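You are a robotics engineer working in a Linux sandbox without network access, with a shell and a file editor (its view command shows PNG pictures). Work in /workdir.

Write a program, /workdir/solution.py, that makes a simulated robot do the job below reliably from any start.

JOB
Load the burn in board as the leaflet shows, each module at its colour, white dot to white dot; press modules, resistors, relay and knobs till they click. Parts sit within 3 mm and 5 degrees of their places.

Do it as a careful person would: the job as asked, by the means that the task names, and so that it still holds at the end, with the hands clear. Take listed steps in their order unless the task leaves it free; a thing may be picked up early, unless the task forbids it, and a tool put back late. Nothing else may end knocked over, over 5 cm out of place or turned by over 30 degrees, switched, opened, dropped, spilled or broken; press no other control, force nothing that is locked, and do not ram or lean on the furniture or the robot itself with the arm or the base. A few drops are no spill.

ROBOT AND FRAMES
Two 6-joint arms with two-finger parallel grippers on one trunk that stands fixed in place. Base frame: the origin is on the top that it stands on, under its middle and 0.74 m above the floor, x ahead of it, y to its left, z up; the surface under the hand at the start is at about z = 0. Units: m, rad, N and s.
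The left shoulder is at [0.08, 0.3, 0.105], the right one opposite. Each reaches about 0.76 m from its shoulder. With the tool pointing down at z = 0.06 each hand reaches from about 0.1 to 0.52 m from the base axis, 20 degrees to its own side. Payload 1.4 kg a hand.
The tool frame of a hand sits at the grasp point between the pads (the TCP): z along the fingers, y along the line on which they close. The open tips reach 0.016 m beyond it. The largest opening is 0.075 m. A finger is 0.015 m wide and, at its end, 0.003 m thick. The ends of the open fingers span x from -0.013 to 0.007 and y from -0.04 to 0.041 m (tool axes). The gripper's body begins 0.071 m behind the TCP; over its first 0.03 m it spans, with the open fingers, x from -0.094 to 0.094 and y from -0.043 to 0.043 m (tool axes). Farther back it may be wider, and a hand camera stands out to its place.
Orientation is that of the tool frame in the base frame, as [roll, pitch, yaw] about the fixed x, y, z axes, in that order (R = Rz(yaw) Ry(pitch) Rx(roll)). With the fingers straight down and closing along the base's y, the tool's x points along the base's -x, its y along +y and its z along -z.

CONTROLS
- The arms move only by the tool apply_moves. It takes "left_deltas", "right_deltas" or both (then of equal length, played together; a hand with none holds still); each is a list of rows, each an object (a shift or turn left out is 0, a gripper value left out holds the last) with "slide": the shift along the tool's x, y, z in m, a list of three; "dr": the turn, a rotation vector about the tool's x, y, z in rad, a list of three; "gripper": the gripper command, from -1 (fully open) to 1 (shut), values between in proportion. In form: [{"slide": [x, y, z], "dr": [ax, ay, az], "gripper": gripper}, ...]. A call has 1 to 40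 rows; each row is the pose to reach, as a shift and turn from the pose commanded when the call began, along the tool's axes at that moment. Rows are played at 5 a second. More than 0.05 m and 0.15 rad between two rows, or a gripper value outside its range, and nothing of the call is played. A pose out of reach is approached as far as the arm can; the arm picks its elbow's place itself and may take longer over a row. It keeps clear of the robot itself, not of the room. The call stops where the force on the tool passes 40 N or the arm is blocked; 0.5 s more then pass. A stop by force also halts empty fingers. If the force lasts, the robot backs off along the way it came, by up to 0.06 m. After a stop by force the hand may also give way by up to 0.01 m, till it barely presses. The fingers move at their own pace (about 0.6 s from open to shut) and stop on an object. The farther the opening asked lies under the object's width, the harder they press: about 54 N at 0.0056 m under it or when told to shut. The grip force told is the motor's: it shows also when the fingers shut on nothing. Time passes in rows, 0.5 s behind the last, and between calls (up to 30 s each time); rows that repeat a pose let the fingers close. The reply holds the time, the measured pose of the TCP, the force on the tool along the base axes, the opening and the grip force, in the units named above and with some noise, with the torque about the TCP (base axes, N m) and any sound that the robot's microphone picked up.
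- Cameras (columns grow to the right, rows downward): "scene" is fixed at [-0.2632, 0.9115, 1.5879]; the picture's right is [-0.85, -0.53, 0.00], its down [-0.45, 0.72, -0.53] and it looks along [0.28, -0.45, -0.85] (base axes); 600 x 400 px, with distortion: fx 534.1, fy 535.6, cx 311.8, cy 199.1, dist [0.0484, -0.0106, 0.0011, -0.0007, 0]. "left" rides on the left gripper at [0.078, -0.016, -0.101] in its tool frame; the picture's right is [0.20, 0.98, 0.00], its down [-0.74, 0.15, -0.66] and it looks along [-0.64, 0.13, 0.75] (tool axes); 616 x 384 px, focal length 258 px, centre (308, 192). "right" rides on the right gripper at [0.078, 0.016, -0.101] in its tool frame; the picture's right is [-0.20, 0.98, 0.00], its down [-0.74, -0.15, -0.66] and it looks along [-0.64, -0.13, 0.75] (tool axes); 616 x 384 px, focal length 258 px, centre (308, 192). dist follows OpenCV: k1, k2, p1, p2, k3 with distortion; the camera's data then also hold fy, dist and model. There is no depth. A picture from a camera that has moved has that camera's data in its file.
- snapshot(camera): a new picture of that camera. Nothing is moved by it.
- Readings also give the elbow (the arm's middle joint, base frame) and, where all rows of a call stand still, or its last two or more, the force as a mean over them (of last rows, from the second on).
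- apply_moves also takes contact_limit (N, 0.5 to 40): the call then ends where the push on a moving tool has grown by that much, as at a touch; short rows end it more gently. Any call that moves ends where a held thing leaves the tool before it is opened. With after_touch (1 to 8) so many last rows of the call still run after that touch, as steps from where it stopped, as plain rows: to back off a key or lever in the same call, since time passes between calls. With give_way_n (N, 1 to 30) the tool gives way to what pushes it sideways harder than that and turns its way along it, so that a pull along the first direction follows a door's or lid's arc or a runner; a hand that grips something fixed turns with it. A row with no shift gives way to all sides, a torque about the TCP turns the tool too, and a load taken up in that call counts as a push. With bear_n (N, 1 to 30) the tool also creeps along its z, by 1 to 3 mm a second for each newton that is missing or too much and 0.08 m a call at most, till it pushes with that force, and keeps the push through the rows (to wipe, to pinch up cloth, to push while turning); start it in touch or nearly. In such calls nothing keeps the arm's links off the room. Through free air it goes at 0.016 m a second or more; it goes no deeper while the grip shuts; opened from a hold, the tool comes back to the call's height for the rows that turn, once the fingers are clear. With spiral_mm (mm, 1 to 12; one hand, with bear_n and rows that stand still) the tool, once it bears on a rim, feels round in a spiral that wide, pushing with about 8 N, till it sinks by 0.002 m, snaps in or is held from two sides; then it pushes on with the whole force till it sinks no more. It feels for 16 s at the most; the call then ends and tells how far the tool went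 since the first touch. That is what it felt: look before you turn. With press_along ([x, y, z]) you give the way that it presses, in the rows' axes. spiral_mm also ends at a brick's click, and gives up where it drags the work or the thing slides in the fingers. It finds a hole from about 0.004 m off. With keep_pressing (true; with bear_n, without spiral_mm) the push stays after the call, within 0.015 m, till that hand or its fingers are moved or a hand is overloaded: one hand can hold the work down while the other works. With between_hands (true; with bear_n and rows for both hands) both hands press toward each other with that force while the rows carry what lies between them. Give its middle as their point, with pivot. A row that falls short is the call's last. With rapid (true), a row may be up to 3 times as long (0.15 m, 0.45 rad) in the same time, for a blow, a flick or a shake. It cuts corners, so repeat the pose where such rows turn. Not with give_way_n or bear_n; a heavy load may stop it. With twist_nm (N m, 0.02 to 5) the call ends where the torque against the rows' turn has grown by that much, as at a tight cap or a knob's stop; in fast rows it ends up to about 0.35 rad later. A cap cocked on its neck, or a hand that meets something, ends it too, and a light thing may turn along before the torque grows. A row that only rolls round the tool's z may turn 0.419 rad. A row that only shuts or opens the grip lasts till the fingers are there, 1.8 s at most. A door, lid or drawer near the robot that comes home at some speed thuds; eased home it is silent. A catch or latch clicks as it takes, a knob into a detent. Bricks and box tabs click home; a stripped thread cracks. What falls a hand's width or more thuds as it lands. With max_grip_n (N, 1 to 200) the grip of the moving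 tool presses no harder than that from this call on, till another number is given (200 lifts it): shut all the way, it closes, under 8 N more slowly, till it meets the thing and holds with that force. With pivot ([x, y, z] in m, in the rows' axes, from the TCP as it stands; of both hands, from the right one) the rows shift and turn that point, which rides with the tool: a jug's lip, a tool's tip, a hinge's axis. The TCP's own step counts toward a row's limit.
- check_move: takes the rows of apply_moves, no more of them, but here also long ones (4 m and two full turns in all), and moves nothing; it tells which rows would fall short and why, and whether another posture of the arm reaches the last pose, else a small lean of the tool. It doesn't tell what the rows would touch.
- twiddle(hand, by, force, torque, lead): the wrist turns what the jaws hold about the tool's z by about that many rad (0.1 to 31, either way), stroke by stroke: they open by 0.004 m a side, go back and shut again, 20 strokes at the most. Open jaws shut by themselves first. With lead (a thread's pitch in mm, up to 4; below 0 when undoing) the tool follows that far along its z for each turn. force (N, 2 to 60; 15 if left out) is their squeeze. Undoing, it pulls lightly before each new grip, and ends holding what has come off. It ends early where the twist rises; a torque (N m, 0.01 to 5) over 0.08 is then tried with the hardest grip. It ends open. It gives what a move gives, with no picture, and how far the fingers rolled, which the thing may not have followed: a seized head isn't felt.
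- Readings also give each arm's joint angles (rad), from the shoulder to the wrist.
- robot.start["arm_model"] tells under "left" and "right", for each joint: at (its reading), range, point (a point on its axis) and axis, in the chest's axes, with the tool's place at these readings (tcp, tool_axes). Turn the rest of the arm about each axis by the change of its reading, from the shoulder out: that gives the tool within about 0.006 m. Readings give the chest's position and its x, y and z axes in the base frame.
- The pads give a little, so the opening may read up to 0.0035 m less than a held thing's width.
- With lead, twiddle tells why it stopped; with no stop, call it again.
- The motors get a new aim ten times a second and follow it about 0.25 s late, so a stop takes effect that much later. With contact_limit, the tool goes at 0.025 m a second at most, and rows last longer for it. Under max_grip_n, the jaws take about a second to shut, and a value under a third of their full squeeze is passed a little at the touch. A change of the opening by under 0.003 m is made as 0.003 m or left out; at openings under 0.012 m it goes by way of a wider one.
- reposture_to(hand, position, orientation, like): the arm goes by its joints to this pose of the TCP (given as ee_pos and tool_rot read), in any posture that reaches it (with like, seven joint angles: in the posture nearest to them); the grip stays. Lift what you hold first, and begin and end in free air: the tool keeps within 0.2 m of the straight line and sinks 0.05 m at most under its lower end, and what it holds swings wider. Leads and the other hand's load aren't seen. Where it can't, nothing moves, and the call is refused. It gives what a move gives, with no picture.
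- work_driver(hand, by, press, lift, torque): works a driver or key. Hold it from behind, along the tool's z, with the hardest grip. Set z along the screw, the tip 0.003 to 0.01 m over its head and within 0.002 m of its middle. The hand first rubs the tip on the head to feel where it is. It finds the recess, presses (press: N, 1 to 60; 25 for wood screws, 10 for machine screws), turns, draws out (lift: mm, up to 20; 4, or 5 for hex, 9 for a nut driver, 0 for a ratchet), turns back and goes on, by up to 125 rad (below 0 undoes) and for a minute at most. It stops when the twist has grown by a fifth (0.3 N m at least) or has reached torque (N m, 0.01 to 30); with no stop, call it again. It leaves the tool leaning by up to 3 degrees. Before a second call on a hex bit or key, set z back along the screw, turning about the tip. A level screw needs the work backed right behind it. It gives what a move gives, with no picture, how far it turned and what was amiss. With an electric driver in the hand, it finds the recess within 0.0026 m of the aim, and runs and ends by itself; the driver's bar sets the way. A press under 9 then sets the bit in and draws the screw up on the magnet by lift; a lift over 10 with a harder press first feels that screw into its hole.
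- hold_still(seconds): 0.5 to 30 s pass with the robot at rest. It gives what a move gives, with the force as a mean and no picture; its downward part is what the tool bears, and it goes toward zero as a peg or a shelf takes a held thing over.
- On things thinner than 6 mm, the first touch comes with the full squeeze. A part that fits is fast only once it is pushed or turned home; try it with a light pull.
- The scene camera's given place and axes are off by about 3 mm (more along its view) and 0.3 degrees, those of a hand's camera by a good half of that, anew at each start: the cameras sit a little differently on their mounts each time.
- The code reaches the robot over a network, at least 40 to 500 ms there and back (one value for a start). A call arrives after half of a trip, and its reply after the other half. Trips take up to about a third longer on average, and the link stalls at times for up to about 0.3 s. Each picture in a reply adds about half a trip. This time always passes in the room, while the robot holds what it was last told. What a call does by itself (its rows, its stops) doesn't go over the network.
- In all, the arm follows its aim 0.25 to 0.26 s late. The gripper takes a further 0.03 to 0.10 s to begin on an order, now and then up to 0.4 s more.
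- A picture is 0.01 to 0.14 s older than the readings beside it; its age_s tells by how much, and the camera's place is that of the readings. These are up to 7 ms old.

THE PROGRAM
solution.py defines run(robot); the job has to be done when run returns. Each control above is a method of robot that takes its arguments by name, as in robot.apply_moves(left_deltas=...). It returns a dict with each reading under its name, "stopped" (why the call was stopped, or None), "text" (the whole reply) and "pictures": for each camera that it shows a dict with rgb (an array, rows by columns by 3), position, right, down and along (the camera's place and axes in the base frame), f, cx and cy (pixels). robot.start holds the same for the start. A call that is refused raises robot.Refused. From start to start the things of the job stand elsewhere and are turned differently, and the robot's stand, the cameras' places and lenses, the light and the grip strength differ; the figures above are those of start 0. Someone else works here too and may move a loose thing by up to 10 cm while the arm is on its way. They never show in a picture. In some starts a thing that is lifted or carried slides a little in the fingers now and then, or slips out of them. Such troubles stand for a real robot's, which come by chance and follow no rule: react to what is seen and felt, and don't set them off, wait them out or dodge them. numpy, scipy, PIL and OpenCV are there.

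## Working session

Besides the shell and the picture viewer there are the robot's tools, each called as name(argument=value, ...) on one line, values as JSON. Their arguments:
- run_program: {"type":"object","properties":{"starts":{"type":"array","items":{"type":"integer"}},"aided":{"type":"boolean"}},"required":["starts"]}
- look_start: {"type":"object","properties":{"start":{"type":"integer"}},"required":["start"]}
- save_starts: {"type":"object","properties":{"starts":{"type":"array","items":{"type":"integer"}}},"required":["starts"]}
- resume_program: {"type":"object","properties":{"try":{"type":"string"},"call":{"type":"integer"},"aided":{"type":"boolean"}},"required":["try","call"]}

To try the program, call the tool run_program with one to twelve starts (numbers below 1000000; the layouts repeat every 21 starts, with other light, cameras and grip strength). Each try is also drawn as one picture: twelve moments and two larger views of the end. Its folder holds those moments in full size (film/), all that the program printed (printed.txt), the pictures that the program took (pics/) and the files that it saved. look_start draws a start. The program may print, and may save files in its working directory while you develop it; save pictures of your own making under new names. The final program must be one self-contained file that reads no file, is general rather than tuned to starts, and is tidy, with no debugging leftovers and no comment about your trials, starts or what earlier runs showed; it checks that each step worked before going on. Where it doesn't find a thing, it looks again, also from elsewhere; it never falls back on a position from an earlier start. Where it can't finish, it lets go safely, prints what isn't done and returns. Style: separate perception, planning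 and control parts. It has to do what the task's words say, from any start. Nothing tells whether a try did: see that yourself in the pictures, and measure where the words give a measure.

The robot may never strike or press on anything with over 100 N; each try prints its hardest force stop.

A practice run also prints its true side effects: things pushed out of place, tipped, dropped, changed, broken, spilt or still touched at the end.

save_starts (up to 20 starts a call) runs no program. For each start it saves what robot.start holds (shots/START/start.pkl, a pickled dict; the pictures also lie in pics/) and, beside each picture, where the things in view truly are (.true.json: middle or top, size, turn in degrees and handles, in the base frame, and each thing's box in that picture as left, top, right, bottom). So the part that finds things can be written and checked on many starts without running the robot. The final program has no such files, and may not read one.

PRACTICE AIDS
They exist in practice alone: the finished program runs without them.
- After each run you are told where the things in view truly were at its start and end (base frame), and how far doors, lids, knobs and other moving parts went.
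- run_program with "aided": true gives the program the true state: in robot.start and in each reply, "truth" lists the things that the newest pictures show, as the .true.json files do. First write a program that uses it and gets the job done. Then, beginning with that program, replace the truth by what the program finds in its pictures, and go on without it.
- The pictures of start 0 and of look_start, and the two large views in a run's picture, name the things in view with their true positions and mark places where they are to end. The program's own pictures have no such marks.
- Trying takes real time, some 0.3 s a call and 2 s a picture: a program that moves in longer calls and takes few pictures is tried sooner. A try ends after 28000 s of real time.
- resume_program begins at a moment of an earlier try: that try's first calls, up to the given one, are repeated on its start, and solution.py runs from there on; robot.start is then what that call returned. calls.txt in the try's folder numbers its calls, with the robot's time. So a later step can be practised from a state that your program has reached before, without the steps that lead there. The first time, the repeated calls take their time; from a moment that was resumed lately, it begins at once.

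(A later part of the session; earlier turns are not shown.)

```bash
cd /workdir && cat src/p3_kinematics.py src/p6_paths.py; ls runs/032_start101 | head; ls runs/032_start101/pics | wc -l; ls tmp
```

```text
# ======================================================================================
# Kinematics
# ======================================================================================

JOINT_LOW = np.array([-2.5, -1.53, 0.035, -1.535, -1.535, -2.059])
JOINT_HIGH = np.array([2.5, 2.059, 3.054, 1.535, 1.535, 2.059])
SHOULDER, UPPER_ARM, FOREARM, WRIST = 0.02, 0.264, (0.245, 0.06), 0.074
LINKS = [((0, 0, 0), 2, 0.0), ((SHOULDER, 0, 0), 1, 0.0), ((0, 0, UPPER_ARM), 1, -np.pi / 2),
         ((FOREARM[0], 0, FOREARM[1]), 1, -np.pi / 2), ((0, 0, -WRIST), 0, 0.0), ((0, 0, 0), 2, 0.0)]
DOWN = np.diag([-1.0, 1, -1, 1])
WRIST_TO_TOOL = shift(-0.044, 0, -0.1663) @ DOWN
ARM_BASE = {hand: np.array([0.06, 0.3 * SIDE[hand], 0.105]) for hand in HANDS}
CAMERA_MOUNT = {"left": from_vector([0.078, -0.016, -0.1012, -0.599, -0.4875, 1.304]),
                "right": from_vector([0.0777, 0.016, -0.102, -0.514, -0.632, 1.690])}


def chain(hand, angles):
    """The tool's pose, a point on each joint's axis and the axes, for one set of angles or a stack."""
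    T, points, axes = pose(None, ARM_BASE[hand]), [], []
    for k, (offset, axis, zero) in enumerate(LINKS):
        T = T @ pose(None, offset) @ turn(axis, angles[..., k] + zero)
        points.append(T[..., :3, 3])
        axes.append(T[..., :3, axis])
    return T @ WRIST_TO_TOOL, np.stack(points, -2), np.stack(axes, -2)


def joint_angles(hand, T):
    """The angles that give a tool pose with the elbow up; NaN where it is too far."""
    wrist = T @ inverse(WRIST_TO_TOOL)
    centre = wrist[..., :3, 3] - ARM_BASE[hand]
    pan = heading(centre)
    M = turn(2, -pan) @ wrist
    pitch = np.arctan2(M[..., 0, 2], M[..., 2, 2])
    out = np.hypot(centre[..., 0], centre[..., 1]) - SHOULDER + WRIST * np.sin(pitch)
    high = centre[..., 2] + WRIST * np.cos(pitch)
    forearm = np.hypot(*FOREARM)
    cosine = (out ** 2 + high ** 2 - UPPER_ARM ** 2 - forearm ** 2) / (2 * UPPER_ARM * forearm)
    bend = np.arccos(np.where(np.abs(cosine) < 0.99, cosine, np.nan))
    lift = np.arctan2(out, high) - np.arctan2(forearm * np.sin(bend), UPPER_ARM + forearm * cosine)
    elbow = bend + np.arctan2(FOREARM[1], FOREARM[0])
    return np.stack([pan, lift, elbow, pitch - lift - elbow + np.pi, np.arcsin(np.clip(-M[..., 1, 2], -1, 1)),
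                     np.arctan2(M[..., 1, 0], M[..., 1, 1])], axis=-1)


def joint_room(angles):
    """How far the angles are from the nearest limit; an outstretched elbow counts as one."""
    room = np.minimum(angles - JOINT_LOW, JOINT_HIGH - angles).min(-1)
    return np.nan_to_num(np.minimum(room, (angles[..., 2] - 0.5) / 4), nan=-1)


def body_room(hand, angles):
    """How much farther the hand is from both arms' bases and its own upper arm than the robot wants it to be."""
    tool, joints, _ = chain(hand, angles)
    points = apply(tool, np.array([CAMERA_MOUNT[hand][:3, 3], (-0.03, 0, -0.05), (-0.044, 0, -0.13), (0, 0, 0)]))
    base, inward, rooms = ARM_BASE[hand], ramp(-SIDE[hand] * angles[..., :1], 0.6, 1.0), []
    for a, b, wanted in ((base * (1, 1, 0), base, mm(96, 120, 105, 0) + 20 * MM * inward),
                         (base * (1, -1, 0), base * (1, -1, 1), 150 * MM),
                         (joints[..., 1:2, :], joints[..., 2:3, :], mm(75, 112, 92, 0))):
        share = np.clip(((points - a) * (b - a)).sum(-1) / np.square(b - a).sum(-1), 0, 1)
        rooms.append((np.linalg.norm(points - a - share[..., None] * (b - a), axis=-1) - wanted).min(-1))
    return np.nan_to_num(np.min(rooms, axis=0), nan=-1)


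def point_jacobian(hand, angles, point):
    """How a point that rides with the tool moves for each joint, one row a joint."""
    _, points, axes = chain(hand, angles)
    return np.cross(axes, point[..., None, :] - points)


def weight_torques(hand, angles):
    """Roughly the torque that the arm's own weight puts on each joint."""
    tool, points, axes = chain(hand, angles)
    upper, fore, wrist = ((points[..., k, :] + points[..., k + 1, :]) / 2 for k in (1, 2, 3))
    gripper = (tool @ (-0.04, 0, -0.09, 1))[..., :3]
    masses = [(1.2, upper, 1), (1.0, fore, 2), (0.45, wrist, 3), (0.4, points[..., 4, :], 4), (0.7, gripper, 5)]
    return sum(-9.81 * mass * np.cross(axes, centre[..., None, :] - points)[..., 2] * (np.arange(6) <= last)
               for mass, centre, last in masses)


def arm_shape(hand, angles, with_hand=True):
    """Rough solids round an arm's links."""
    tool, points, axes = chain(hand, angles)
    shape = Shape()
    for a, b in zip(points[1:3], points[2:4]):
        along = unit(b - a)
        frame = 0.042 * np.array([along, axes[1], np.cross(along, axes[1])])
        shape.solid([(b if u > 0 else a) + (u, v, w) @ frame for u, v, w in itertools.product((-1, 1), repeat=3)])
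    if with_hand:
        shape.solid(apply(tool, mm(*itertools.product((-100, 105), (-65, 65), (-270, 18)))))
    return shape


class Calibration:
    """How an arm truly stands for given readings.

    The rows of terms are: each joint's zero error, its give per N m, its backlash, and small moves of
    the arm's base and of its flange. sense tells which way each joint last turned, from -1 to 1.
    """

    USUAL = np.array([[0] * 6, [0, 1, 2, 10, 10, 0], [-2.5, -1, -1, -1, -2, -1], [0] * 6, [0] * 6]) * 1e-3
    SPREAD = np.array([[30, 30, 30, 50, 50, 50], [1, 1, 2, 6, 6, 1], [1.5] * 6, [1, 1, 1, 2, 2, 2],
                       [0.5, 0.5, 0.5, 3, 3, 3]]) * 1e-3

    def __init__(self, hand):
        self.hand = hand
        self.terms = self.USUAL.copy()
        self.shunned = []

    def dislike(self, angles):
        """For each posture, how many of those in which something went wrong lie near it."""
        return sum((np.abs(angles - shunned).max(-1) < 0.25 for shunned in self.shunned), np.zeros(angles.shape[:-1]))

    def slack(self, weight, sense):
        return self.terms[0] + self.terms[1] * weight + self.terms[2] * sense

    def ends(self):
        base = pose(None, ARM_BASE[self.hand])
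        return base @ from_vector(self.terms[3]) @ inverse(base), from_vector(self.terms[4])

    def tool(self, angles, sense=0.0, weight=None):
        weight = weight_torques(self.hand, angles) if weight is None else weight
        base, flange = self.ends()
        return base @ chain(self.hand, angles + self.slack(weight, sense))[0] @ flange

    def angles(self, T, sense=0.0):
        """The readings at which the tool truly has this pose."""
        base, flange = self.ends()
        true = joint_angles(self.hand, inverse(base) @ T @ inverse(flange))
        return true - self.slack(weight_torques(self.hand, true), sense)


@dataclass
class Sighting:
    """The board's pose in a tool's frame, with the arm's readings at that moment."""
    hand: str
    angles: np.ndarray
    sense: np.ndarray
    board: np.ndarray
    whitening: np.ndarray


def calibrate(calibrations, sightings, board, rounds=3):
    """Fits both arms' terms and the level board's pose to all sightings; returns the board's pose."""
    state = np.concatenate([[*board[:3, 3], heading(board[:3, 0])]] + [calibrations[h].terms.ravel() for h in HANDS])
    usual = np.concatenate([state[:2], [BOARD_TOP, state[3]]] + [Calibration.USUAL.ravel()] * 2)
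    scale = np.concatenate([[1, 1, 0.1 * MM, 10]] + [Calibration.SPREAD.ravel()] * 2)
    groups = []
    for hand in HANDS:
        own = [s for s in sightings if s.hand == hand]
        if own:
            angles, sense, seen, whitening = (np.array([getattr(s, name) for s in own])
                                              for name in ("angles", "sense", "board", "whitening"))
            groups.append((hand, angles, sense, weight_torques(hand, angles), seen, whitening))

    def misses(x):
        for hand, terms in zip(HANDS, x[4:].reshape(2, 5, 6)):
            calibrations[hand].terms = terms
        back = inverse(planar(x[0], x[1], x[3], x[2]))
        return np.concatenate([(whitening @ to_vector(back @ calibrations[hand].tool(a, s, w) @ seen)[..., None])[..., 0]
                               for hand, a, s, w, seen, whitening in groups])

    for k in range(rounds):
        miss = misses(state)
        trust = np.repeat(1 / (1 + np.square(miss).mean(1) / (4.0 * 8 ** (rounds - 1 - k))), 6)
        J = np.array([(misses(state + step) - miss).ravel() for step in np.eye(len(state)) * 1e-6]).T / 1e-6
        state = state - np.linalg.solve(J.T @ (J * trust[:, None]) + np.diag(scale ** -2),
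                                        J.T @ (trust * miss.ravel()) + (state - usual) / scale ** 2)
    misses(state)
    return planar(state[0], state[1], state[3], state[2])


# ======================================================================================
# Planning: clearance, routes and places to look from
# ======================================================================================

@lru_cache(maxsize=None)
def hand_points(hand, opening_mm):
    """Points on the fingers' ends, and points on the rest of the hand with its camera."""
    tip_a, root_a, base_a, tip_b, root_b, base_b, body = hand_shape(opening_mm).hulls
    camera = apply(CAMERA_MOUNT[hand], mm(*itertools.product((-21, 21), (-21, 21), (-23, 2))))
    ends = np.vstack([surface_points(tip, 4 * MM) for tip in (tip_a, tip_b)])
    rest = [surface_points(solid, 13 * MM) for solid in (root_a, base_a, root_b, base_b, body, camera)]
    return ends, np.vstack(rest)


# Room to keep, in mm: beside and above the fingers' ends, then beside and above the rest of the hand.
GRAZING, TIGHT, ROOMY, FREE = (0, 0.3, 2, 0), (2, 1, 6, 3), (6, 4, 12, 8), (16, 15, 20, 18)
# The room that a route keeps from some distance after its start and before its end; the second will do at a pinch.
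ROUTE_ROOMS = (((0.006, TIGHT), (0.018, ROOMY), (0.04, FREE)), ((0.02, TIGHT), (0.06, ROOMY)))
LOWEST_FLIGHT = 38 * MM


@dataclass
class Outfit:
    """What an arm moves about: its hand at an opening and the points, in the tool's frame, of what it holds."""
    calibration: Calibration
    opening: float = WIDEST
    load: np.ndarray = field(default_factory=lambda: np.zeros((0, 3)))

    def clears(self, terrain, angles, room, tools=None):
        """For a stack of joint angles: whether they are allowed and leave this room."""
        hand = self.calibration.hand
        good = (joint_room(angles) > 0.01) & (body_room(hand, angles) > 0)
        tools = self.calibration.tool(angles) if tools is None else tools
        ends, rest = hand_points(hand, round(self.opening / MM))
        joints = chain(hand, angles)[1]
        wrist = np.stack([joints[:, 3], joints[:, 4], (joints[:, 2] + joints[:, 3] * 2) / 3,
                          (joints[:, 2] * 2 + joints[:, 3]) / 3, (tools @ (-0.044, 0, -0.12, 1))[:, :3]], axis=1)
        good[good] = terrain.clears(wrist[good], 44, 40)
        good[good] = terrain.clears(apply(tools[good], np.vstack([ends, self.load])), *room[:2])
        good[good] = terrain.clears(apply(tools[good], rest), *room[2:])
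        return good


def effort(angles):
    """A measure of how long a change of the joint angles takes."""
    return np.linalg.norm(angles * (1.3, 1.3, 1.0, 0.7, 0.7, 0.6), axis=-1)


def joint_line(a, b, step=0.02):
    return np.linspace(a, b, int(effort(b - a) / step) + 2)


def tool_line(calibration, start, end, step=2 * MM):
    """Joint angles along the straight way between two tool poses."""
    distance, angle = gap(start, end)
    return calibration.angles(between(start, end, np.linspace(0, 1, int(max(distance, angle * 0.15) / step) + 2)))


def raised(calibration, angles):
    """Poses above the given one, some drawn in as well, each tipped no more than the wrist needs."""
    tool = calibration.tool(angles)
    frame = pose(turn(2, angles[0])[:3, :3], tool[:3, 3])
    options = [angles]
    for lift, back in [(0.02, 0), (0.04, 0), (0.07, 0), (0.11, 0), (0.16, 0), (0.05, 0.06), (0.1, 0.12), (0.15, 0.2)]:
        tips = np.array([0, 8, -8, 16, -16, 24, 32, 45]) * DEG
        solved = calibration.angles(frame @ shift(-back, 0, lift) @ turn(1, -tips) @ inverse(frame) @ tool)
        options += list(solved[joint_room(solved) > 0.03][:1])
    return options


def plan_route(terrain, outfit, start, goal):
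    """A short clear way between two sets of joint angles, closely spaced, or None."""
    calibration, corners = outfit.calibration, mm((0, -40, 15), (0, 40, 15), (-94, 0, -60), (94, 0, -90))
    ends = [apply(calibration.tool(a), corners) for a in (start, goal)]
    lowest = np.vstack([mm((0, 0, 15)), outfit.load])

    def is_clear(a, b, rooms):
        line = joint_line(a, b)
        tools = calibration.tool(line)
        away = np.minimum(*(np.linalg.norm(apply(tools, corners) - end, axis=2).max(1) for end in ends))
        zone = np.searchsorted([distance for distance, _ in rooms], away) - 1
        return ((apply(tools[away > 0.06], lowest)[..., 2] > LOWEST_FLIGHT).all()
                and all(outfit.clears(terrain, line[zone == k], room, tools[zone == k]).all() for k, (_, room) in enumerate(rooms)))

    def price(route):
        return effort(np.diff(route, axis=0)).sum() + calibration.dislike(np.linspace(route[1:-2], route[2:-1], 12)).mean() * 10

    if not np.isfinite(goal).all():
        return None
    for rooms in ROUTE_ROOMS:
        firsts = [a for a in raised(calibration, start) if is_clear(start, a, rooms)]
        lasts = [b for b in raised(calibration, goal) if is_clear(b, goal, rooms)]
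        routes = [np.array([start, a, b, goal]) for a in firsts for b in lasts]
        routes += [np.array([start, a, np.r_[(a[0] + b[0]) / 2, via, 0, (a[5] + b[5]) / 2], b, goal])
                   for a in firsts[::2] for b in lasts[::2] for via in ((0.1, 1.2, 1.2), (-0.4, 1.8, 1.2))]
        for route in sorted(routes, key=price):
            if all(is_clear(a, b, rooms) for a, b in zip(route[1:-2], route[2:-1])):
                return np.vstack([joint_line(a, b) for a, b in zip(route, route[1:])])
    return None


class Lookouts:
    """Postures of one arm from which its camera looks down on the bench."""

    def __init__(self, hand, view):
        rng = np.random.default_rng(1)
        angles = rng.uniform((-1.5, -0.7, 0.6, 0.3, -0.8, -1.95), (1.5, 1.2, 2.3, 1.45, 0.8, 1.95), (25000, 6))
        tools = chain(hand, angles)[0]
        cameras = tools @ CAMERA_MOUNT[hand]
        x, y, z = tools[:, :3, 3].T
        good = (z > 0.06) & (z < 0.33) & (x > 0.1) & (y * SIDE[hand] > -0.08) & (y * SIDE[hand] < 0.56)
        good &= (tools[:, 2, 2] < -0.6) & (cameras[:, 2, 2] < -0.45)
        self.angles = angles[good]
        self.view = view
        self.zone = cv2.erode(view.free, np.ones((21, 21)))

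    def cameras(self, calibration):
        return calibration.tool(self.angles) @ CAMERA_MOUNT[calibration.hand]

    def detail(self, calibration, points, normal=UP):
        """Pixels per mm with which each posture sees each point of a face; 0 where it does not."""
        details = []
        for cameras in np.array_split(self.cameras(calibration), 20):
            local = apply(inverse(cameras), points)
            distance = np.linalg.norm(local, axis=2)
            facing = -np.einsum("vpi,vi->vp", local, normal @ cameras[:, :3, :3]) / distance
            shown = sample(self.zone, self.view.pixels(local)) * (local[..., 2] > 0.05) * (facing > 0.45)
            details.append(np.float32(shown * self.view.focal[0] * MM / distance * np.sqrt(np.maximum(facing, 0))))
        return np.concatenate(details)
calls.txt
film
film.png
pics
printed.txt
solution.py
1356
a.png
a.py
b.png
b0.pkl
b1.pkl
b2.pkl
b2a.pkl
b3.pkl
bl.pkl
bl.py
blk.py
board0.py
board1.py
board2.py
board3.py
body.pkl
checks.pkl
cl.py
col.py
col2.py
col3.py
cv.py
d0.txt
d1.txt
det.py
dets0.pkl
dets1.pkl
dg.sh
drift.py
e3.py
e4.py
ed.py
ends.py
ev.py
ex.py
far.py
fb.py
fing.py
fl.py
fl2.py
fl3.py
fr.py
fv.py
fv2.py
hv.py
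insp.py
k72.py
kcal.py
ke.py
kin0.py
kl.py
kl2.py
kn.py
kns.py
kp.py
kt.py
kv.py
lag.py
lag2.py
lastp.py
lb.py
lb2.py
lb3.py
log.pkl
m.py
mem.py
mem2.py
mont.py
mt.py
nc.py
o1
o1.txt
o2
o2.txt
o_008_start0.png
o_008_start5.png
o_009_start22.png
o_009_start23.png
o_009_start24.png
o_009_start25.png
o_009_start27.png
o_009_start28.png
o_009_start29.png
o_009_start30.png
o_009_start31.png
o_010_start28.png
o_010_start32.png
o_010_start33.png
o_010_start34.png
o_010_start35.png
o_010_start37.png
o_010_start38.png
o_010_start39.png
o_010_start40.png
o_knob.txt
o_red module.txt
o_relay.txt
o_resistor.txt
obs.py
p1.pkl
p2.pkl
p4.pkl
pl.py
pl0.txt
pl1.txt
pl2.py
plans_016_start10.pkl
plans_016_start11.pkl
plans_016_start12.pkl
plans_016_start13.pkl
plans_016_start14.pkl
plans_016_start7.pkl
plans_016_start8.pkl
plans_016_start9.pkl
plans_017_start16.pkl
plans_017_start17.pkl
plans_017_start18.pkl
plans_017_start19.pkl
plans_017_start44.pkl
plans_017_start45.pkl
plans_017_start46.pkl
plans_017_start47.pkl
plans_018_start50.pkl
plans_022_start59.pkl
plans_022_start60.pkl
plans_022_start64.pkl
plans_022_start65.pkl
pres.py
pres2.py
pres3.py
prints.py
q.py
q1.py
q10.py
q11.py
q12.py
q13.py
q14.py
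q15.py
q16.py
q17.py
q18.py
q19.py
q2.py
q3.py
q4.py
q5.py
q6.py
q7.py
q8.py
q9.py
reach.py
rp.py
rp2.py
rp3.py
rs.py
rs2.py
rs3.py
s0.png
said.sh
sc.py
sc2.py
sc_008_start0.pkl
sc_008_start5.pkl
sc_009_start22.pkl
sc_009_start23.pkl
sc_009_start24.pkl
sc_009_start25.pkl
sc_009_start27.pkl
sc_009_start29.pkl
sc_009_start30.pkl
sc_009_start31.pkl
sc_010_start28.pkl
sc_010_start32.pkl
sc_010_start33.pkl
sc_010_start34.pkl
sc_010_start35.pkl
sc_010_start37.pkl
sc_010_start38.pkl
sc_010_start39.pkl
sc_010_start40.pkl
scenes0.png
scenes18.png
scenes9.png
sd.py
selfcol.npy
sf.py
sh.py
sheet.py
sk.py
sks.py
slide.py
sr.py
st.py
sv.py
sv_008_start0.pkl
sv_008_start5.pkl
sv_009_start22.pkl
sv_009_start23.pkl
sv_009_start24.pkl
sv_009_start25.pkl
sv_009_start27.pkl
sv_009_start28.pkl
sv_009_start29.pkl
sv_009_start30.pkl
sv_009_start31.pkl
sv_010_start28.pkl
sv_010_start32.pkl
sv_010_start33.pkl
sv_010_start34.pkl
sv_010_start35.pkl
sv_010_start37.pkl
sv_010_start38.pkl
sv_010_start39.pkl
sv_010_start40.pkl
sv_014_start0.pkl
sv_014_start1.pkl
sv_014_start2.pkl
sv_014_start3.pkl
sv_015_start4.pkl
sv_015_start6.pkl
sv_016_start10.pkl
sv_016_start11.pkl
sv_016_start12.pkl
sv_016_start13.pkl
sv_016_start14.pkl
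sv_016_start7.pkl
sv_016_start8.pkl
sv_016_start9.pkl
sv_017_start16.pkl
sv_017_start17.pkl
sv_017_start18.pkl
sv_017_start19.pkl
sv_017_start44.pkl
sv_017_start45.pkl
sv_017_start46.pkl
sv_017_start47.pkl
sv_s42.pkl
t1.py
txt.py
txt2.py
undef.py
v.py
wh.py
z.py
```

```bash
cd /workdir && cat tmp/reach.py; cat src/p8_arm.py; sed -n 1,140p src/p5b_parts.py
```

```text
import sys; sys.path.insert(0,'src')
from explib import *
np.set_printoptions(precision=3,suppress=True,linewidth=200)
d=pickle.load(open('shots/0/start.pkl','rb'))
for h in SIDE:
    a=toa(h,d[h+'_joint angles']);print(a,fk(h,a)[1]-d[h+'_ee_pos'],ik(h,*meas(h,d))-a)
# max height over board per yaw / pitch
for p in [(.3,.1),(.3,-.1),(.43,.1),(.43,0),(.43,-.1),(.5,0)]:
    print(p)
    for pitch in (-40,-20,0,20):
        o=[]
        for yaw in (-150,-120,-90,-60,-30,0,30,60,90):
            zs=[z for z in np.arange(0.01,.4,.005) if ik('left',down(yaw,pitch),np.array([*p,z]),.02) is not None]
            o.append(f'{yaw}:{zs[0]:.2f}-{zs[-1]:.2f}' if zs else f'{yaw}:---------')
        print('  ',pitch,' '.join(o))


# ======================================================================================
# Control: one arm
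# ======================================================================================

class Trouble(Exception):
    """A step did not go as planned."""


class Stuck(Trouble):
    """Nothing can be done for a seat as things stand."""


# A fit or a plan that has no solution is a setback like any other.
SETBACKS = (Trouble, ValueError, IndexError, cv2.error)


def read_pose(reply, hand):
    return pose(Rotation.from_euler("xyz", reply[hand + "_tool_rot"]).as_matrix(), reply[hand + "_ee_pos"])


class Arm:
    """Moves one arm through its joints, making up for their friction and their softness."""

    STIFFNESS = np.array([80.0, 80, 80, 10, 10, 10])
    JERK = np.array([2.0, 3, 3, 2.5, 2.5, 2.5]) * 1e-3
    BACKLASH = 3e-3

    def __init__(self, robot, hand):
        self.robot, self.hand = robot, hand
        self.calibration = Calibration(hand)
        self.friction = np.array([6.5, 17, 16, 12.5, 13, 10.5]) * 1e-3
        self.sag = np.array([0, -2, -3, 0, 0, 0]) * 1e-3
        self.angles = joint_angles(hand, read_pose(robot.start, hand))
        self.sense = np.zeros(6)
        self.command, self.astray, self.hemmed_in, self.partner = self.angles, True, False, None
        self.mounts = []
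        self.mount, self.gain = CAMERA_MOUNT[hand], np.ones(3)
        self.clicks = self.pops = 0
        self.read(robot.start)

    @property
    def tool(self):
        return self.calibration.tool(self.angles, self.sense)

    def read(self, reply, by_way_of=()):
        self.reading = read_pose(reply, self.hand)
        for angles in [*by_way_of, joint_angles(self.hand, self.reading)]:
            self.sense = np.clip(self.sense + (angles - self.angles) / self.BACKLASH, -1, 1)
            self.angles = angles
        self.opening = reply[self.hand + "_opening"]
        self.listen(reply)

    def listen(self, reply):
        """Counts the parts that snap home and those that pop out again."""
        sounds = re.findall(r"\w+", str(reply.get("heard")))
        self.clicks += sounds.count("snap") + sounds.count("click") - sounds.count("pop")
        self.pops += sounds.count("pop")

    def snapshot(self):
        """A picture from the hand's camera."""
        reply = self.robot.snapshot(camera=self.hand)
        self.listen(reply)
        picture = reply["pictures"][self.hand]
        told = camera_pose(picture)
        self.mounts.append(to_vector(inverse(self.reading @ CAMERA_MOUNT[self.hand]) @ told))
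        given = CAMERA_MOUNT[self.hand] @ from_vector(np.median(self.mounts, axis=0))
        return HandView(picture, self, joint_angles(self.hand, told @ inverse(given)))

    def take_command(self):
        """Sets the commanded pose to the present one, so that it is known exactly."""
        reading = chain(self.hand, np.clip(self.angles, JOINT_LOW + 0.02, JOINT_HIGH - 0.02))[0]
        try:
            self.read(self.robot.reposture_to(hand=self.hand, position=reading[:3, 3].tolist(),
                                              orientation=Rotation.from_matrix(reading[:3, :3]).as_euler("xyz").tolist()))
        except self.robot.Refused:
            return
        self.command, self.astray = joint_angles(self.hand, reading), False

    def halt(self, reply):
        """Takes note of a move that was cut short; a stop resets the commands of both arms."""
        for arm in (self, self.partner) if reply["stopped"] else (self,):
            arm.read(reply)
            arm.command, arm.astray = arm.angles.copy(), True

    def send(self, commands, opening=None, by_way_of=()):
        """Plays a row for each set of commanded joint angles."""
        commands = np.clip(commands, JOINT_LOW + 0.003, JOINT_HIGH - 0.003)
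        for first in range(0, len(commands), 40):
            batch = commands[first:first + 40]
            moves = to_vector(inverse(chain(self.hand, self.command)[0]) @ chain(self.hand, batch)[0])
            rows = [{"slide": move[:3].tolist(), "dr": move[3:].tolist()} for move in moves]
            if opening is not None:
                rows[0]["gripper"] = float(np.clip(1 - 2 * opening / WIDEST, -1, 1))
            try:
                reply = self.robot.apply_moves(**{self.hand + "_deltas": rows})
            except self.robot.Refused as refusal:
                raise Trouble(f"a move of the {self.hand} arm was refused: {refusal}")
            short = " ".join(str(value) for name, value in reply.items() if "out of reach" in name)
            self.hemmed_in = bool(short)
            if reply["stopped"] or short:
                self.halt(reply)
                self.calibration.shunned += [batch[min(int(row), len(batch)) - 1] for row in re.findall(r"row (\d+)", short)[:1]]
                if "left the tool" in str(reply["stopped"]):
                    raise Trouble(f"the part has slipped from the {self.hand} hand")
                raise Trouble(f"the {self.hand} arm fell short: {reply['stopped'] or short}")
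            self.read(reply, by_way_of if first + 40 >= len(commands) else ())
            self.command = batch[-1]

    def lead(self, direction):
        """How far the command has to run ahead of the joints for them to turn this way."""
        return self.sag + self.friction * direction

    def follow(self, path, pace, opening):
        """Goes along closely spaced joint angles and eases to a stop; a pace of 1 is the fastest."""
        directions, direction = [], np.zeros(6)
        for step in np.diff(path, axis=0):
            share = np.abs(step) / max(np.abs(step).max(), 1e-9)
            direction = np.where(share > 0, np.sign(step) * np.minimum(share * 40, 1), direction)
            directions.append(direction)
        commands = path[1:] + self.lead(np.array(directions))
        commands = np.vstack([self.command, path[0] + self.lead(0.7 * directions[0]), commands])
        tools = chain(self.hand, commands)[0]
        distance, angle = gap(tools[:-1], tools[1:])
        planned = chain(self.hand, path)[0]
        travel, swing = gap(planned[:-1], planned[1:])
        slow = np.r_[0, np.maximum(travel / 0.04, swing / 0.12)] / pace
        rows = np.r_[0, np.cumsum(np.maximum(np.maximum(distance / 0.044, angle / 0.135), slow) + 1e-9)]
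        braking = min(1.0, rows[-1] / 2)
        count = int(np.ceil(rows[-1] + braking))
        times = np.arange(1, count + 1) * (rows[-1] + braking) / count
        late = np.maximum(times - (rows[-1] - braking), 0)
        marks = times - late ** 2 / (4 * braking)
        commands = np.array([np.interp(marks, rows, joint) for joint in commands.T]).T
        self.send(np.vstack([commands, commands[[-1, -1]]]), opening, path[1:-1])

    def fly(self, path, pace=1.0, opening=None):
        """Follows a route through free air."""
        if self.astray:
            self.take_command()
        self.follow(path, pace, opening)

    def glide(self, target, pace=0.4, opening=None):
        """Moves the tool straight to a pose."""
        path = tool_line(self.calibration, self.tool, target)
        if joint_room(path).min() < 0:
            raise Trouble(f"the {self.hand} arm cannot reach there")
        backlash = -self.calibration.terms[2] * np.clip((path[-1] - path[0]) / self.BACKLASH, -1, 1)
        self.follow(path + np.linspace(self.angles - path[0], backlash, len(path)), pace, opening)

    def set_fingers(self, opening):
        self.send(np.tile(self.command, (3, 1)), opening)

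    def strain(self, point, force):
        """The extra command with which the arm pushes straight down at a point."""
        return point_jacobian(self.hand, self.angles, point) @ -UP * force / self.STIFFNESS

    def ease_to(self, command):
        distance, angle = gap(*chain(self.hand, np.array([self.command, command]))[0])
        rows = 2 + int(max(distance / 0.025, angle / 0.08))
        self.send(np.vstack([np.linspace(self.command, command, rows + 1)[1:], command, command]))

    def press(self, point, rest, most):
        """Pushes a part down at a point, harder and harder until it clicks, and eases back to the command rest.

        A pop meanwhile is that part's own, and no news of the others.
        """
        clicks, pops = self.clicks, self.pops
        with contextlib.suppress(Trouble):
            for force in np.arange(12, most + 1, 5.5):
                if self.clicks == clicks:
                    self.ease_to(rest + self.strain(point, force))
            self.ease_to(rest)
        self.pops = pops

    def rise(self, height, way=UP):
        """Lifts the tool in a straight line, as far as the joints allow."""
        for lift in height * np.array([1, 0.6, 0.3]):
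            target = pose(None, lift * way) @ self.tool
            if joint_room(tool_line(self.calibration, self.tool, target)).min() > 0:
                return self.glide(target, 0.3)

    def nudge(self, change):
        """Turns some joints a little and leaves the others without strain."""
        direction = np.sign(change)
        change = change - self.calibration.terms[2] * (direction - self.sense) * np.abs(direction)
        ahead = (self.command - self.angles - self.sag) * direction
        lead = self.sag + direction * np.clip(ahead, self.friction, 3 * self.friction)
        self.send(np.tile(self.angles + change + lead, (2, 1)))

    def settle(self, target, points, tolerance, tries=6, upward=0.5):
        """Steers until points that ride with the tool are within tolerance of where the target puts them.

        Every joint that turns jerks a little, so each step uses only those that are worth it.
        """
        weights = np.array([1, 1, upward])
        for _ in range(tries):
            tool = self.tool
            now = apply(tool, points)
            miss = (apply(target, points) - now) * weights
            twist = to_vector(target @ inverse(tool))[3:] * 0.02
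            if np.linalg.norm(miss, axis=1).max() < tolerance:
                return True
            J = (point_jacobian(self.hand, self.angles, now) * weights).swapaxes(1, 2).reshape(-1, 6)
            J = np.vstack([J / len(points) ** 0.5, chain(self.hand, self.angles)[2].T * 0.02])
            wanted = np.r_[miss.ravel() / len(points) ** 0.5, twist]
            options = []
            for used in itertools.product((0, 1), repeat=6):
                change = np.linalg.solve((J * used).T @ (J * used) + np.eye(6) * 1e-4, (J * used).T @ wanted)
                left = np.square(wanted - J @ change).sum() + np.square(J * used * self.JERK).sum()
                options.append((left, change))
            self.nudge(min(options[1:], key=lambda option: option[0])[1])
        return False


@dataclass(eq=False)
class Part:
    """A part as it was last seen; votes tell which of the ways that look alike its print speaks for."""
    kind: Kind
    pose: np.ndarray
    merit: float
    votes: np.ndarray = 0.0
    seated: bool = False

    def likely_ways(self):
        votes = self.votes + np.zeros(len(self.kind.same_look))
        return self.kind.same_look[votes > votes.max() - 1]

    def is_read(self):
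        """Whether it is known which way round it lies."""
        return len(self.likely_ways()) == len(self.kind.same_use)

    def goals(self, place):
        """The poses in which it would be rightly at a place, as far as its print has been read."""
        return place @ self.kind.same_use @ inverse(self.kind.same_look[np.argmax(self.votes)])


@dataclass(eq=False)
class Seat:
    """Where a part belongs, in the board's frame."""
    name: str
    kind: Kind
    pose: np.ndarray
    part: Part = None


def board_seats(views):
    """The seats in the leaflet's order; the modules' colours are read from the patches before their sockets."""
    sockets = list(itertools.product(ROWS, COLUMNS))
    redness = np.zeros(len(sockets))
    for view, fit in views:
        for k, (y, x) in enumerate(sockets):
            points = np.c_[rectangle(x + PATCH_OFFSET, y + MARK_OFFSET, 9 * MM, 3 * MM), np.zeros(4)]
            local = apply(fit.pose, points)
            shown = view.open_to(local) & ~hidden(points, inverse(fit.pose)[:3, 3], BOARD.planes)
            redness[k] += shown @ sample(view.evidence("red") - view.evidence("blue"), view.pixels(local))
    kinds = [RED_MODULE if value > np.median(redness) else BLUE_MODULE for value in redness]
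    places = [(RESISTOR, x, RESISTOR_ROW, SOCKET_FLOOR) for x in COLUMNS]
    places += [(RELAY, RELAY_COLUMN, RESISTOR_ROW, SOCKET_FLOOR)]
    places += [(kind, x, y, SOCKET_FLOOR) for kind, (y, x) in zip(kinds, sockets)]
    places += [(SINK, 0, y, POST_SHOULDER) for y in ROWS]
    places += [(KNOB, x, y, POST_SHOULDER + 5 * MM) for y in ROWS for x in (-POST_COLUMN, POST_COLUMN)]
    return [Seat(f"{kind.name} {1 + [other[0] for other in places[:k]].count(kind)}", kind, shift(x, y, z + kind.half[2]))
            for k, (kind, x, y, z) in enumerate(places)]


def is_over(shape, T, points):
    """Which points lie over a level, oblong shape at T."""
    return (np.abs(apply(inverse(T), points)[..., :2]) < np.abs(np.vstack(shape.hulls)).max(0)[:2]).all(-1)


class Scene:
    """What is known of the bench and the things on it."""

    def __init__(self, arms):
        self.arms = arms
        self.bench, self.slack = shift(0.34), 0.1
        self.board = self.leaflet = self.mat = None
        self.parts, self.board_views, self.phantoms = [], [], []
        self.surveyed = False

    def loaded_board(self):
        """The board's shape with the parts that sit on it; the heat sinks have play, so their edges don't count."""
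        shape = copy.deepcopy(BOARD)
        for part in self.parts:
            if part.seated:
                shape.include(part.kind.shape, inverse(self.board) @ part.pose, part.kind is not SINK)
        return shape

    def fixtures(self):
        things = [(STAND, np.eye(4)), (surroundings_shape(self.slack), self.bench)]
        things += [(BOARD, self.board), (LEAFLET, self.leaflet), (MAT, self.mat)]
        return [(shape, T) for shape, T in things if T is not None]

    def things(self, *without):
        return self.fixtures() + [(part.kind.shape, part.pose) for part in self.parts if part not in without]

    def blockers(self, view, T, radius, things):
        """The solids, in the camera's frame, that may hide a thing of this radius at T."""
        eye, back = view.camera[:3, 3], inverse(view.camera)
        ray = eye + np.linspace(0, 1, 40)[:, None] * (T[:3, 3] - eye)
        planes = np.concatenate([moved_planes(shape.planes, at) for shape, at in things])
        outside = (planes[..., :3] @ ray.T + planes[..., 3:]).max(1).min(1)
        return moved_planes(planes[outside < radius], back)

    def support(self, point):
        """The height of what a loose part would lie on here."""
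        for shape, T in ((BOARD, self.board), (MAT, self.mat)):
            if T is not None and is_over(shape, T, point):
                return BOARD_TOP + 5 * MM if shape is BOARD else MAT_TOP
        return 0.0

    def openness(self, points, eye):
        """1 for each point of the bench that shows from an eye, and less for one behind the board and its load."""
        if not self.surveyed:
            return 1.0
        passing = points + (eye - points) * 35 * MM / eye[2]
        return np.where(is_over(BOARD, self.board, passing) & ~is_over(BOARD, self.board, points), 0.35, 1.0)

    def is_uneven(self, points):
        """Whether a part that spans these points may lie aslant."""
        supports = [self.support(point) for point in points]
        return np.ptp(supports) > 0 or max(supports) > MAT_TOP


class TopView:
    """Several pictures laid together on the bench, each counting where it shows the most detail."""

    CELL = 3 * MM

    def __init__(self, scene, views, near=None):
        self.scene, self.views, self.grid = scene, views, bench_grid(self.CELL)
        if near is not None:
            self.grid = self.grid[np.abs(self.grid[:, 0, 0] - near[0]) < 0.2][:, np.abs(self.grid[0, :, 1] - near[1]) < 0.2]
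        self.solids = {view: solids_round(scene, view) for view in views}
        coarse = self.grid[1::3, 1::3] + 0.01 * UP
        self.details = [cv2.resize(self.detail(view, coarse.reshape(-1, 3)).reshape(coarse.shape[:2]),
                                   self.grid.shape[1::-1]) for view in views]

    def detail(self, view, points):
        """Pixels per mm with which a view shows level faces at these points; 0 where it does not."""
        sight = view.camera[:3, 3] - points
        distance = np.linalg.norm(sight, axis=1)
        shown = view.sees(points)
        shown[shown] = ~hidden(points[shown], view.camera[:3, 3], self.solids[view], -6 * MM)
        detail = view.focal[0] * MM / distance * np.sqrt(np.maximum(sight[:, 2] / distance, 0))
        return (shown * detail * self.scene.openness(points, view.camera[:3, 3])).astype(np.float32)

    def evidence(self, colour, height, unseen=0.0):
        """A colour's evidence at this height; unseen stands where no picture shows anything."""
        total, weight = unseen * 0.2 ** 4, 0.2 ** 4
        for view, detail in zip(self.views, self.details):
            maps = view.evidence(colour), cv2.GaussianBlur(np.float32(view.free), (0, 0), 1.0)
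```

```bash
cd /workdir && grep -n "" runs/032_start101/calls.txt | sed -n '1,3p;150,260p' | cut -c1-170; nproc
```

```text
1:1 0.9 s reposture_to
2:2 3.5 s apply_moves
3:3 4.3 s reposture_to
150:150 354.7 s apply_moves
151:151 354.8 s snapshot
152:152 356.2 s apply_moves
153:153 357.2 s apply_moves
154:154 358.2 s apply_moves
155:155 359.2 s apply_moves
156:156 360.2 s apply_moves
157:157 361.2 s apply_moves
158:158 362.2 s apply_moves
159:159 364.0 s apply_moves
160:160 365.4 s apply_moves
161:161 366.8 s apply_moves
162:162 368.2 s apply_moves
163:163 369.6 s apply_moves
164:164 371.0 s apply_moves
165:165 373.0 s apply_moves
166:166 374.7 s apply_moves
167:167 374.8 s snapshot
168:168 376.4 s apply_moves
169:169 377.4 s apply_moves
170:170 378.3 s apply_moves
171:171 379.3 s apply_moves
172:172 380.3 s apply_moves
173:173 381.3 s apply_moves
174:174 382.3 s apply_moves
175:175 382.4 s snapshot
176:176 384.4 s apply_moves
177:177 385.8 s apply_moves
178:178 387.2 s apply_moves
179:179 388.6 s apply_moves
180:180 390.4 s apply_moves
181:181 391.7 s apply_moves
182:182 393.7 s apply_moves
183:183 403.6 s apply_moves
184:184 409.3 s apply_moves
185:185 409.4 s snapshot
186:186 411.3 s apply_moves
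187:187 412.9 s apply_moves
188:188 413.9 s apply_moves
189:189 414.9 s apply_moves
190:190 416.3 s apply_moves
191:191 418.1 s apply_moves
192:192 424.3 s apply_moves
193:193 424.4 s snapshot
194:194 425.6 s apply_moves
195:195 427.4 s apply_moves
196:196 428.4 s reposture_to
197:197 433.7 s apply_moves
198:198 435.3 s reposture_to
199:199 440.3 s apply_moves
200:200 440.4 s snapshot
201:201 443.5 s apply_moves
202:202 443.6 s snapshot
203:203 457.6 s apply_moves
204:204 457.7 s snapshot
205:205 459.7 s apply_moves
206:206 461.5 s apply_moves
207:207 462.9 s apply_moves
208:208 464.9 s apply_moves
209:209 469.9 s apply_moves
210:210 470.0 s snapshot
211:211 472.8 s apply_moves
212:212 474.2 s apply_moves
213:213 476.2 s apply_moves
214:214 479.8 s apply_moves
215:215 479.9 s snapshot
216:216 481.9 s apply_moves
217:217 483.7 s apply_moves
218:218 485.1 s apply_moves
219:219 486.9 s apply_moves
220:220 494.5 s apply_moves
221:221 494.6 s snapshot
222:222 497.4 s apply_moves
223:223 498.8 s apply_moves
224:224 500.8 s apply_moves
225:225 505.1 s apply_moves
226:226 506.0 s reposture_to
227:227 509.4 s apply_moves
228:228 509.5 s snapshot
229:229 511.5 s apply_moves
230:230 513.7 s apply_moves
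231:231 514.7 s apply_moves
232:232 516.1 s apply_moves
233:233 517.9 s apply_moves
234:234 521.5 s apply_moves
235:235 521.6 s snapshot
236:236 523.6 s apply_moves
237:237 524.6 s apply_moves
238:238 525.6 s apply_moves
239:239 526.6 s apply_moves
240:240 527.6 s apply_moves
241:241 528.6 s apply_moves
242:242 529.6 s apply_moves
243:243 529.7 s snapshot
244:244 531.3 s apply_moves
245:245 532.3 s apply_moves
246:246 533.2 s apply_moves
247:247 534.2 s apply_moves
248:248 535.2 s apply_moves
249:249 536.3 s apply_moves
250:250 537.3 s apply_moves
251:251 539.1 s apply_moves
252:252 540.5 s apply_moves
253:253 541.9 s apply_moves
254:254 543.3 s apply_moves
255:255 545.1 s apply_moves
256:256 546.5 s apply_moves
257:257 548.5 s apply_moves
258:258 557.1 s apply_moves
259:259 560.5 s apply_moves
260:260 560.6 s snapshot
2
```

```bash
cd /workdir && sed -n '/^def stand_shape/,/^def /p;/^STAND/p;/^def surroundings_shape/,/^def /p' src/p2_models.py; grep -n "STAND\|def resting" src/*.py | head; sed -n 140,330p src/p5b_parts.py
```

```text
def stand_shape():
    """The robot's own mast and bases."""
    shape = Shape()
    shape.block(circle(0.015, 0, 0.055, 8), 0, 0.09)
    shape.block(circle(0.01, 0, 0.035, 8), 0, 0.6)
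    for side in (-1, 1):
        shape.block(circle(0.06, 0.3 * side, 0.045, 8), 0, 0.15)
        shape.block(rectangle(0.06, 0.3 * side, 0.08, 0.205), 0, 0.004)
    return shape


@lru_cache(maxsize=None)
def surroundings_shape(slack=0.0):
def surroundings_shape(slack=0.0):
    """The wall and the neighbours' gear, from the middle of the bench; slack is how well that is known."""
    shape = Shape()
    shape.block(rectangle(BENCH_BACK + 0.2 - slack, 0, 0.4, 2), 0, 1.0)
    for side in (-1, 1):
        shape.block(rectangle(0, (BENCH_SIDE + 0.25 - slack) * side, 1.2, 0.5), 0, 0.085)
        shape.block(rectangle(0.3 - slack, (BENCH_SIDE + 0.26 - slack) * side, 0.5, 0.5), 0, 0.4)
    return shape


def unseen_shape(slack=0.0):
src/p2_models.py:252:BOARD, LEAFLET, MAT, STAND = board_shape(), leaflet_shape(), mat_shape(), stand_shape()
src/p5b_parts.py:78:        things = [(STAND, np.eye(4)), (surroundings_shape(self.slack), self.bench)]
src/p5b_parts.py:180:    shapes = [(STAND, np.eye(4)), (arm_shape(view.hand, view.angles, False), np.eye(4))]
src/p5b_parts.py:206:def resting(kind, faces, point, support, yaws):
            maps = view.evidence(colour), cv2.GaussianBlur(np.float32(view.free), (0, 0), 1.0)
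            seen, free = from_above(view, maps, self.grid, height) * detail ** 4
            total, weight = total + seen, weight + free
        return (total / weight).astype(np.float32)

    def matches(self, shape, yaws, height=0.0):
        """For each cell, the best agreement of a level shape that stands there, from -1 to 1, and its yaw."""
        patches = {colour: rows[rows[:, 5] > 0.5] for colour, rows in shape.patches.items()}
        size = int(max(np.linalg.norm(rows[:, :2], axis=1).max() for rows in patches.values()) / self.CELL) + 2
        layers = [(self.evidence(colour, height + z), rows[rows[:, 2].round(2) == z])
                  for colour, rows in patches.items() for z in np.unique(rows[:, 2].round(2))]
        best, best_yaw = -np.inf, 0.0
        for yaw in yaws:
            score = 0
            for seen, rows in layers:
                kernel = np.zeros((2 * size + 1, 2 * size + 1), np.float32)
                cells = np.round(apply(turn(2, yaw), rows[:, :3])[:, :2] / self.CELL).astype(int) + size
                np.add.at(kernel, tuple(cells.T), rows[:, 6])
                score = score + cv2.filter2D(seen, -1, kernel, borderType=cv2.BORDER_CONSTANT)
            best, best_yaw = np.maximum(best, score), np.where(score > best, yaw, best_yaw)
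        return best / sum(np.abs(rows[:, 6]).sum() for _, rows in layers), best_yaw

    def best_match(self, shape, yaws, least):
        score, yaw = self.matches(shape, yaws)
        cell = np.unravel_index(score.argmax(), score.shape)
        return planar(*self.grid[cell][:2], yaw[cell]) if score[cell] > least else None

    def peaks(self, score, least, apart):
        """The cells where a score is greatest within some distance, the best first."""
        size = 2 * int(apart / self.CELL) + 1
        cells = np.argwhere((score >= cv2.dilate(score, np.ones((size, size)))) & (score > least))
        return sorted(map(tuple, cells), key=lambda cell: -score[cell])

    def best_views(self, points, count):
        merit = np.array([self.detail(view, points).mean() * (self.detail(view, points) > 0).mean() ** 2 for view in self.views])
        return [self.views[k] for k in np.argsort(-merit)[:count] if merit[k] > 0.2]


def solids_round(scene, view):
    """The robot's own solids and the leaflet, in the base frame, as they stood for a view."""
    shapes = [(STAND, np.eye(4)), (arm_shape(view.hand, view.angles, False), np.eye(4))]
    shapes += [(arm_shape(hand, angles), np.eye(4)) for hand, angles in view.others.items()]
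    shapes += [(LEAFLET, scene.leaflet)] if scene.leaflet is not None else []
    return np.concatenate([moved_planes(shape.planes, T) for shape, T in shapes])


def level_doubt(T, across, up, tilt, yaw):
    """Independent errors of a pose along the base's axes, as moves in its own frame."""
    return np.kron(np.eye(2), T[:3, :3].T) @ np.diag([across, across, up, tilt, tilt, yaw])


def fit_part(view, kind, guess, root, blockers=None):
    """Fits a part near a guess in the camera's frame; root holds the guess's errors as columns."""
    prior, fits = np.linalg.inv(root @ root.T + 1e-10 * np.eye(6)), []
    starts = [(search_pose(view, kind.shape, guess, root), (3, 2, 1.5, 1.5)), (guess, (5, 4, 3, 2, 1.5, 1.5))]
    if kind is SINK:
        starts += [(T @ shift(y=y), reaches) for T, reaches in starts for y in mm(-9, -4.5, 4.5, 9)]
    for start, reaches in starts:
        fit = fit_edges(view, kind.shape, start, prior, blockers, reaches, anchor=guess)
        score, shown = colour_score(view, kind.shape, fit.pose[None])
        fit.area = max(shown[0], 30)
        fit.match = score[0] / fit.area
        fits.append(fit)
    return best_fit(fits)


def resting(kind, faces, point, support, yaws):
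    """Poses of a part that lies at a point with one of these faces up."""
    tops = np.abs(faces[:, 2, :3]) @ kind.half
    middles = pose(None, np.c_[np.tile(point[:2], (len(tops), 1)), support + tops])
    return (middles[:, None] @ turn(2, yaws) @ faces[:, None]).reshape(-1, 4, 4)


def tumbled(kind, flat, ground, count=6000):
    """Poses round these flat ones, most of them aslant, each of which rests on the ground."""
    rng = np.random.default_rng(0)
    poses = flat[rng.integers(len(flat), size=count)]
    turns = rng.standard_normal((count, 3)) * rng.choice((0.2, 1, 1), (count, 1)) * (0.3, 0.3, 0.1) / length_of(kind) ** 0.5
    poses[:, :3, :3] = Rotation.from_rotvec(turns).as_matrix() @ poses[:, :3, :3]
    poses[:, :2, 3] += rng.standard_normal((count, 2)) * 5 * MM
    points = apply(poses, part_points(kind)[::1 + len(part_points(kind)) // 200])
    poses[:, 2, 3] += (ground.height(points) - points[..., 2]).max(1)
    return poses


def length_of(kind):
    """How many times longer than a module a part is, at least 1."""
    return max(kind.half.max() / (20 * MM), 1.0)


def fit_likeliest(view, kind, poses, blockers):
    """Fits a part from those of many poses that match the picture's colours best."""
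    local = inverse(view.camera) @ poses
    score = np.concatenate([colour_score(view, kind.shape, local[k:k + 250], 1.5)[0] for k in range(0, len(local), 250)])
    fits = []
    while len(fits) < 5 and np.isfinite(score.max()):
        k = score.argmax()
        root = level_doubt(poses[k], 3 * MM, 3 * MM, 0.1 / length_of(kind), 0.15 / length_of(kind))
        fits.append(fit_part(view, kind, local[k], root, blockers))
        alike = poses[k] @ kind.same_look
        score[(alike[:, 2, :3] @ poses[:, 2, :3].T).max(0) > 0.8] -= 0.2 * abs(score[k])
        score[gap(alike[:, None], poses)[1].min(0) < 0.45 / length_of(kind)] = -np.inf
    return best_fit(fits)


def fit_lying(scene, view, kind, point, yaw, without=None):
    """Fits a part that shows within a centimetre or so of a point: flat or, on an edge or after a fall, aslant."""
    things, sight = scene.things(without), point - view.camera[:3, 3]
    blockers = scene.blockers(view, pose(None, point), kind.half.max() * 2, things)
    offsets = pose(None, mm(*itertools.product((-8, -4, 0, 4, 8), (-8, -4, 0, 4, 8), (0,))))
    yaws = yaw + np.arange(0, 360, 360 if kind is SINK else 15) * DEG
    flat = (offsets[:, None] @ resting(kind, kind.lies, point, scene.support(point), yaws)).reshape(-1, 4, 4)
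    flat[:, :2, 3] += np.outer(flat[:, 2, 3] - point[2], sight[:2] / min(sight[2], -0.05))
    fit = fit_likeliest(view, kind, flat, blockers)
    if merit(fit) < 1.5 and (scene.surveyed or scene.is_uneven(point + np.c_[circle(0, 0, kind.half.max() + 15 * MM, 8), np.zeros(8)])):
        fit = best_fit([fit, fit_likeliest(view, kind, tumbled(kind, flat, Terrain(things)), blockers)], 0.1)
    return fit, blockers


def merit(fit):
    return fit.quality + fit.match


def best_fit(fits, head_start=0.0):
    """The best of rival fits in one picture, where explaining more of it counts; the first may get a head start."""
    area = max(fit.area for fit in fits)
    return max(fits, key=lambda fit: fit.quality + fit.match * fit.area / area + head_start * (fit is fits[0]))


def is_traced(fit):
    """Whether a part's edges show where it is expected; in the hand's shade its colours may not."""
    return fit.quality > 0.5 and fit.count >= 10


def is_sure(fit):
    return is_traced(fit) and merit(fit) > 0.6


def distance_to(part, point):
    return np.linalg.norm(np.maximum(np.abs(apply(inverse(part.pose), point)) - part.kind.half, 0))


def overlaps(part, other):
    """Whether two parts claim the same room."""
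    core = np.clip(part_points(other.kind), 4 * MM - other.kind.half, other.kind.half - 4 * MM)
    return (np.abs(apply(inverse(part.pose) @ other.pose, core)) < part.kind.half).all(1).any()


def credit(scene, kind, fit, point):
    """How far a fit speaks for a part at a new place: little else is so coloured, but much is black or white."""
    doubts = sum(other is kind and np.linalg.norm((place - point)[:2]) < 0.02 for other, place in scene.phantoms) ** 0.5
    if kind.colour not in ("black", "white"):
        return merit(fit) + 0.35 - 0.25 * doubts
    return merit(fit) - 0.25 * (doubts + (scene.support(point) > MAT_TOP))


def rivals(scene, kind):
    """The known parts at whose place none of this kind can be.

    A knob may have been knocked away, and what was taken for a resistor may be a piece of a larger part.
    """
    unsure = () if kind is KNOB else (KNOB, RESISTOR) if kind in (SINK, *MODULES) else (KNOB,)
    return [part for part in scene.parts if part.seated or part.kind not in unsure]


def without_parts(view, parts):
    """A view whose colour maps leave out these parts."""
    view = copy.copy(view)
    view.free = view.free.copy()
    for part in parts:
        for corners in part.kind.shape.hulls:
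            local = apply(inverse(view.camera) @ part.pose, corners)
            if local[:, 2].min() > 0.03:
                view.cover(local + 2 * MM * unit(local - local.mean(0)))
    return view


def lit_up(view, part):
    """A view brightened until the bench round a part, which may lie in the hand's shade, has its usual brightness."""
    ring = np.c_[circle(*part.pose[:2, 3], part.kind.half.max() + 12 * MM, 40), np.zeros(40)]
    ring = ring[view.sees(ring)]
    if len(ring) > 10:
        brightness = np.percentile(sample(view.rgb, view.project(ring)).mean(1), 75)
        view = copy.copy(view)
        view.gain = view.gain * np.float32(np.clip(BENCH_COLOUR.mean() / brightness, 1, 2))
    return view


def candidates(scene, top, kind, on_board, plain=False):
    """Places on the bench or the board where the colours hint at a part of this kind, or plainly show one.
```

```bash
cd /workdir && cat tmp/sheet.py; ls runs/032_start101/pics | sed -n '1,6p;$p'; ls runs/032_start101/pics | grep png | awk -F_ '{print $1}' | sed -n '30,80p' | tr '\n' ' '
```

```text
import sys,cv2,os,numpy as np
run,a,b=sys.argv[1],int(sys.argv[2]),int(sys.argv[3]);s=float(sys.argv[4]) if len(sys.argv)>4 else .5
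d=f'/workdir/runs/{run}/pics';fs=[f for f in sorted(os.listdir(d),key=lambda f:int(f.split('_')[0])) if f.endswith('png') and a<=int(f.split('_')[0])<=b]
ims=[]
for f in fs:
    im=cv2.resize(cv2.imread(d+'/'+f),(int(616*s),int(384*s)),interpolation=cv2.INTER_AREA);cv2.putText(im,f,(2,12),0,.45,(0,255,255),1);ims.append(im)
n=max(1,int(1600/(616*s)))
while len(ims)%n: ims.append(ims[0]*0)
cv2.imwrite('/workdir/tmp/a.png',np.vstack([np.hstack(ims[i:i+n]) for i in range(0,len(ims),n)]))
000_left.json
000_left.png
000_right.json
000_right.png
000_scene.json
000_scene.png
998_right.png
094 1000 1002 1004 1006 1008 1011 1014 1016 1018 1020 1022 1024 1027 1029 102 1031 1033 1035 1037 1040 1042 1044 1046 1048 1050 1053 1064 1072 107 1080 1093 1095 1103 1111 1125 1128 1131 1134 1136 1140 1142 1144 1146 1148 1150 1153 1155 1158 1160 1162 
```

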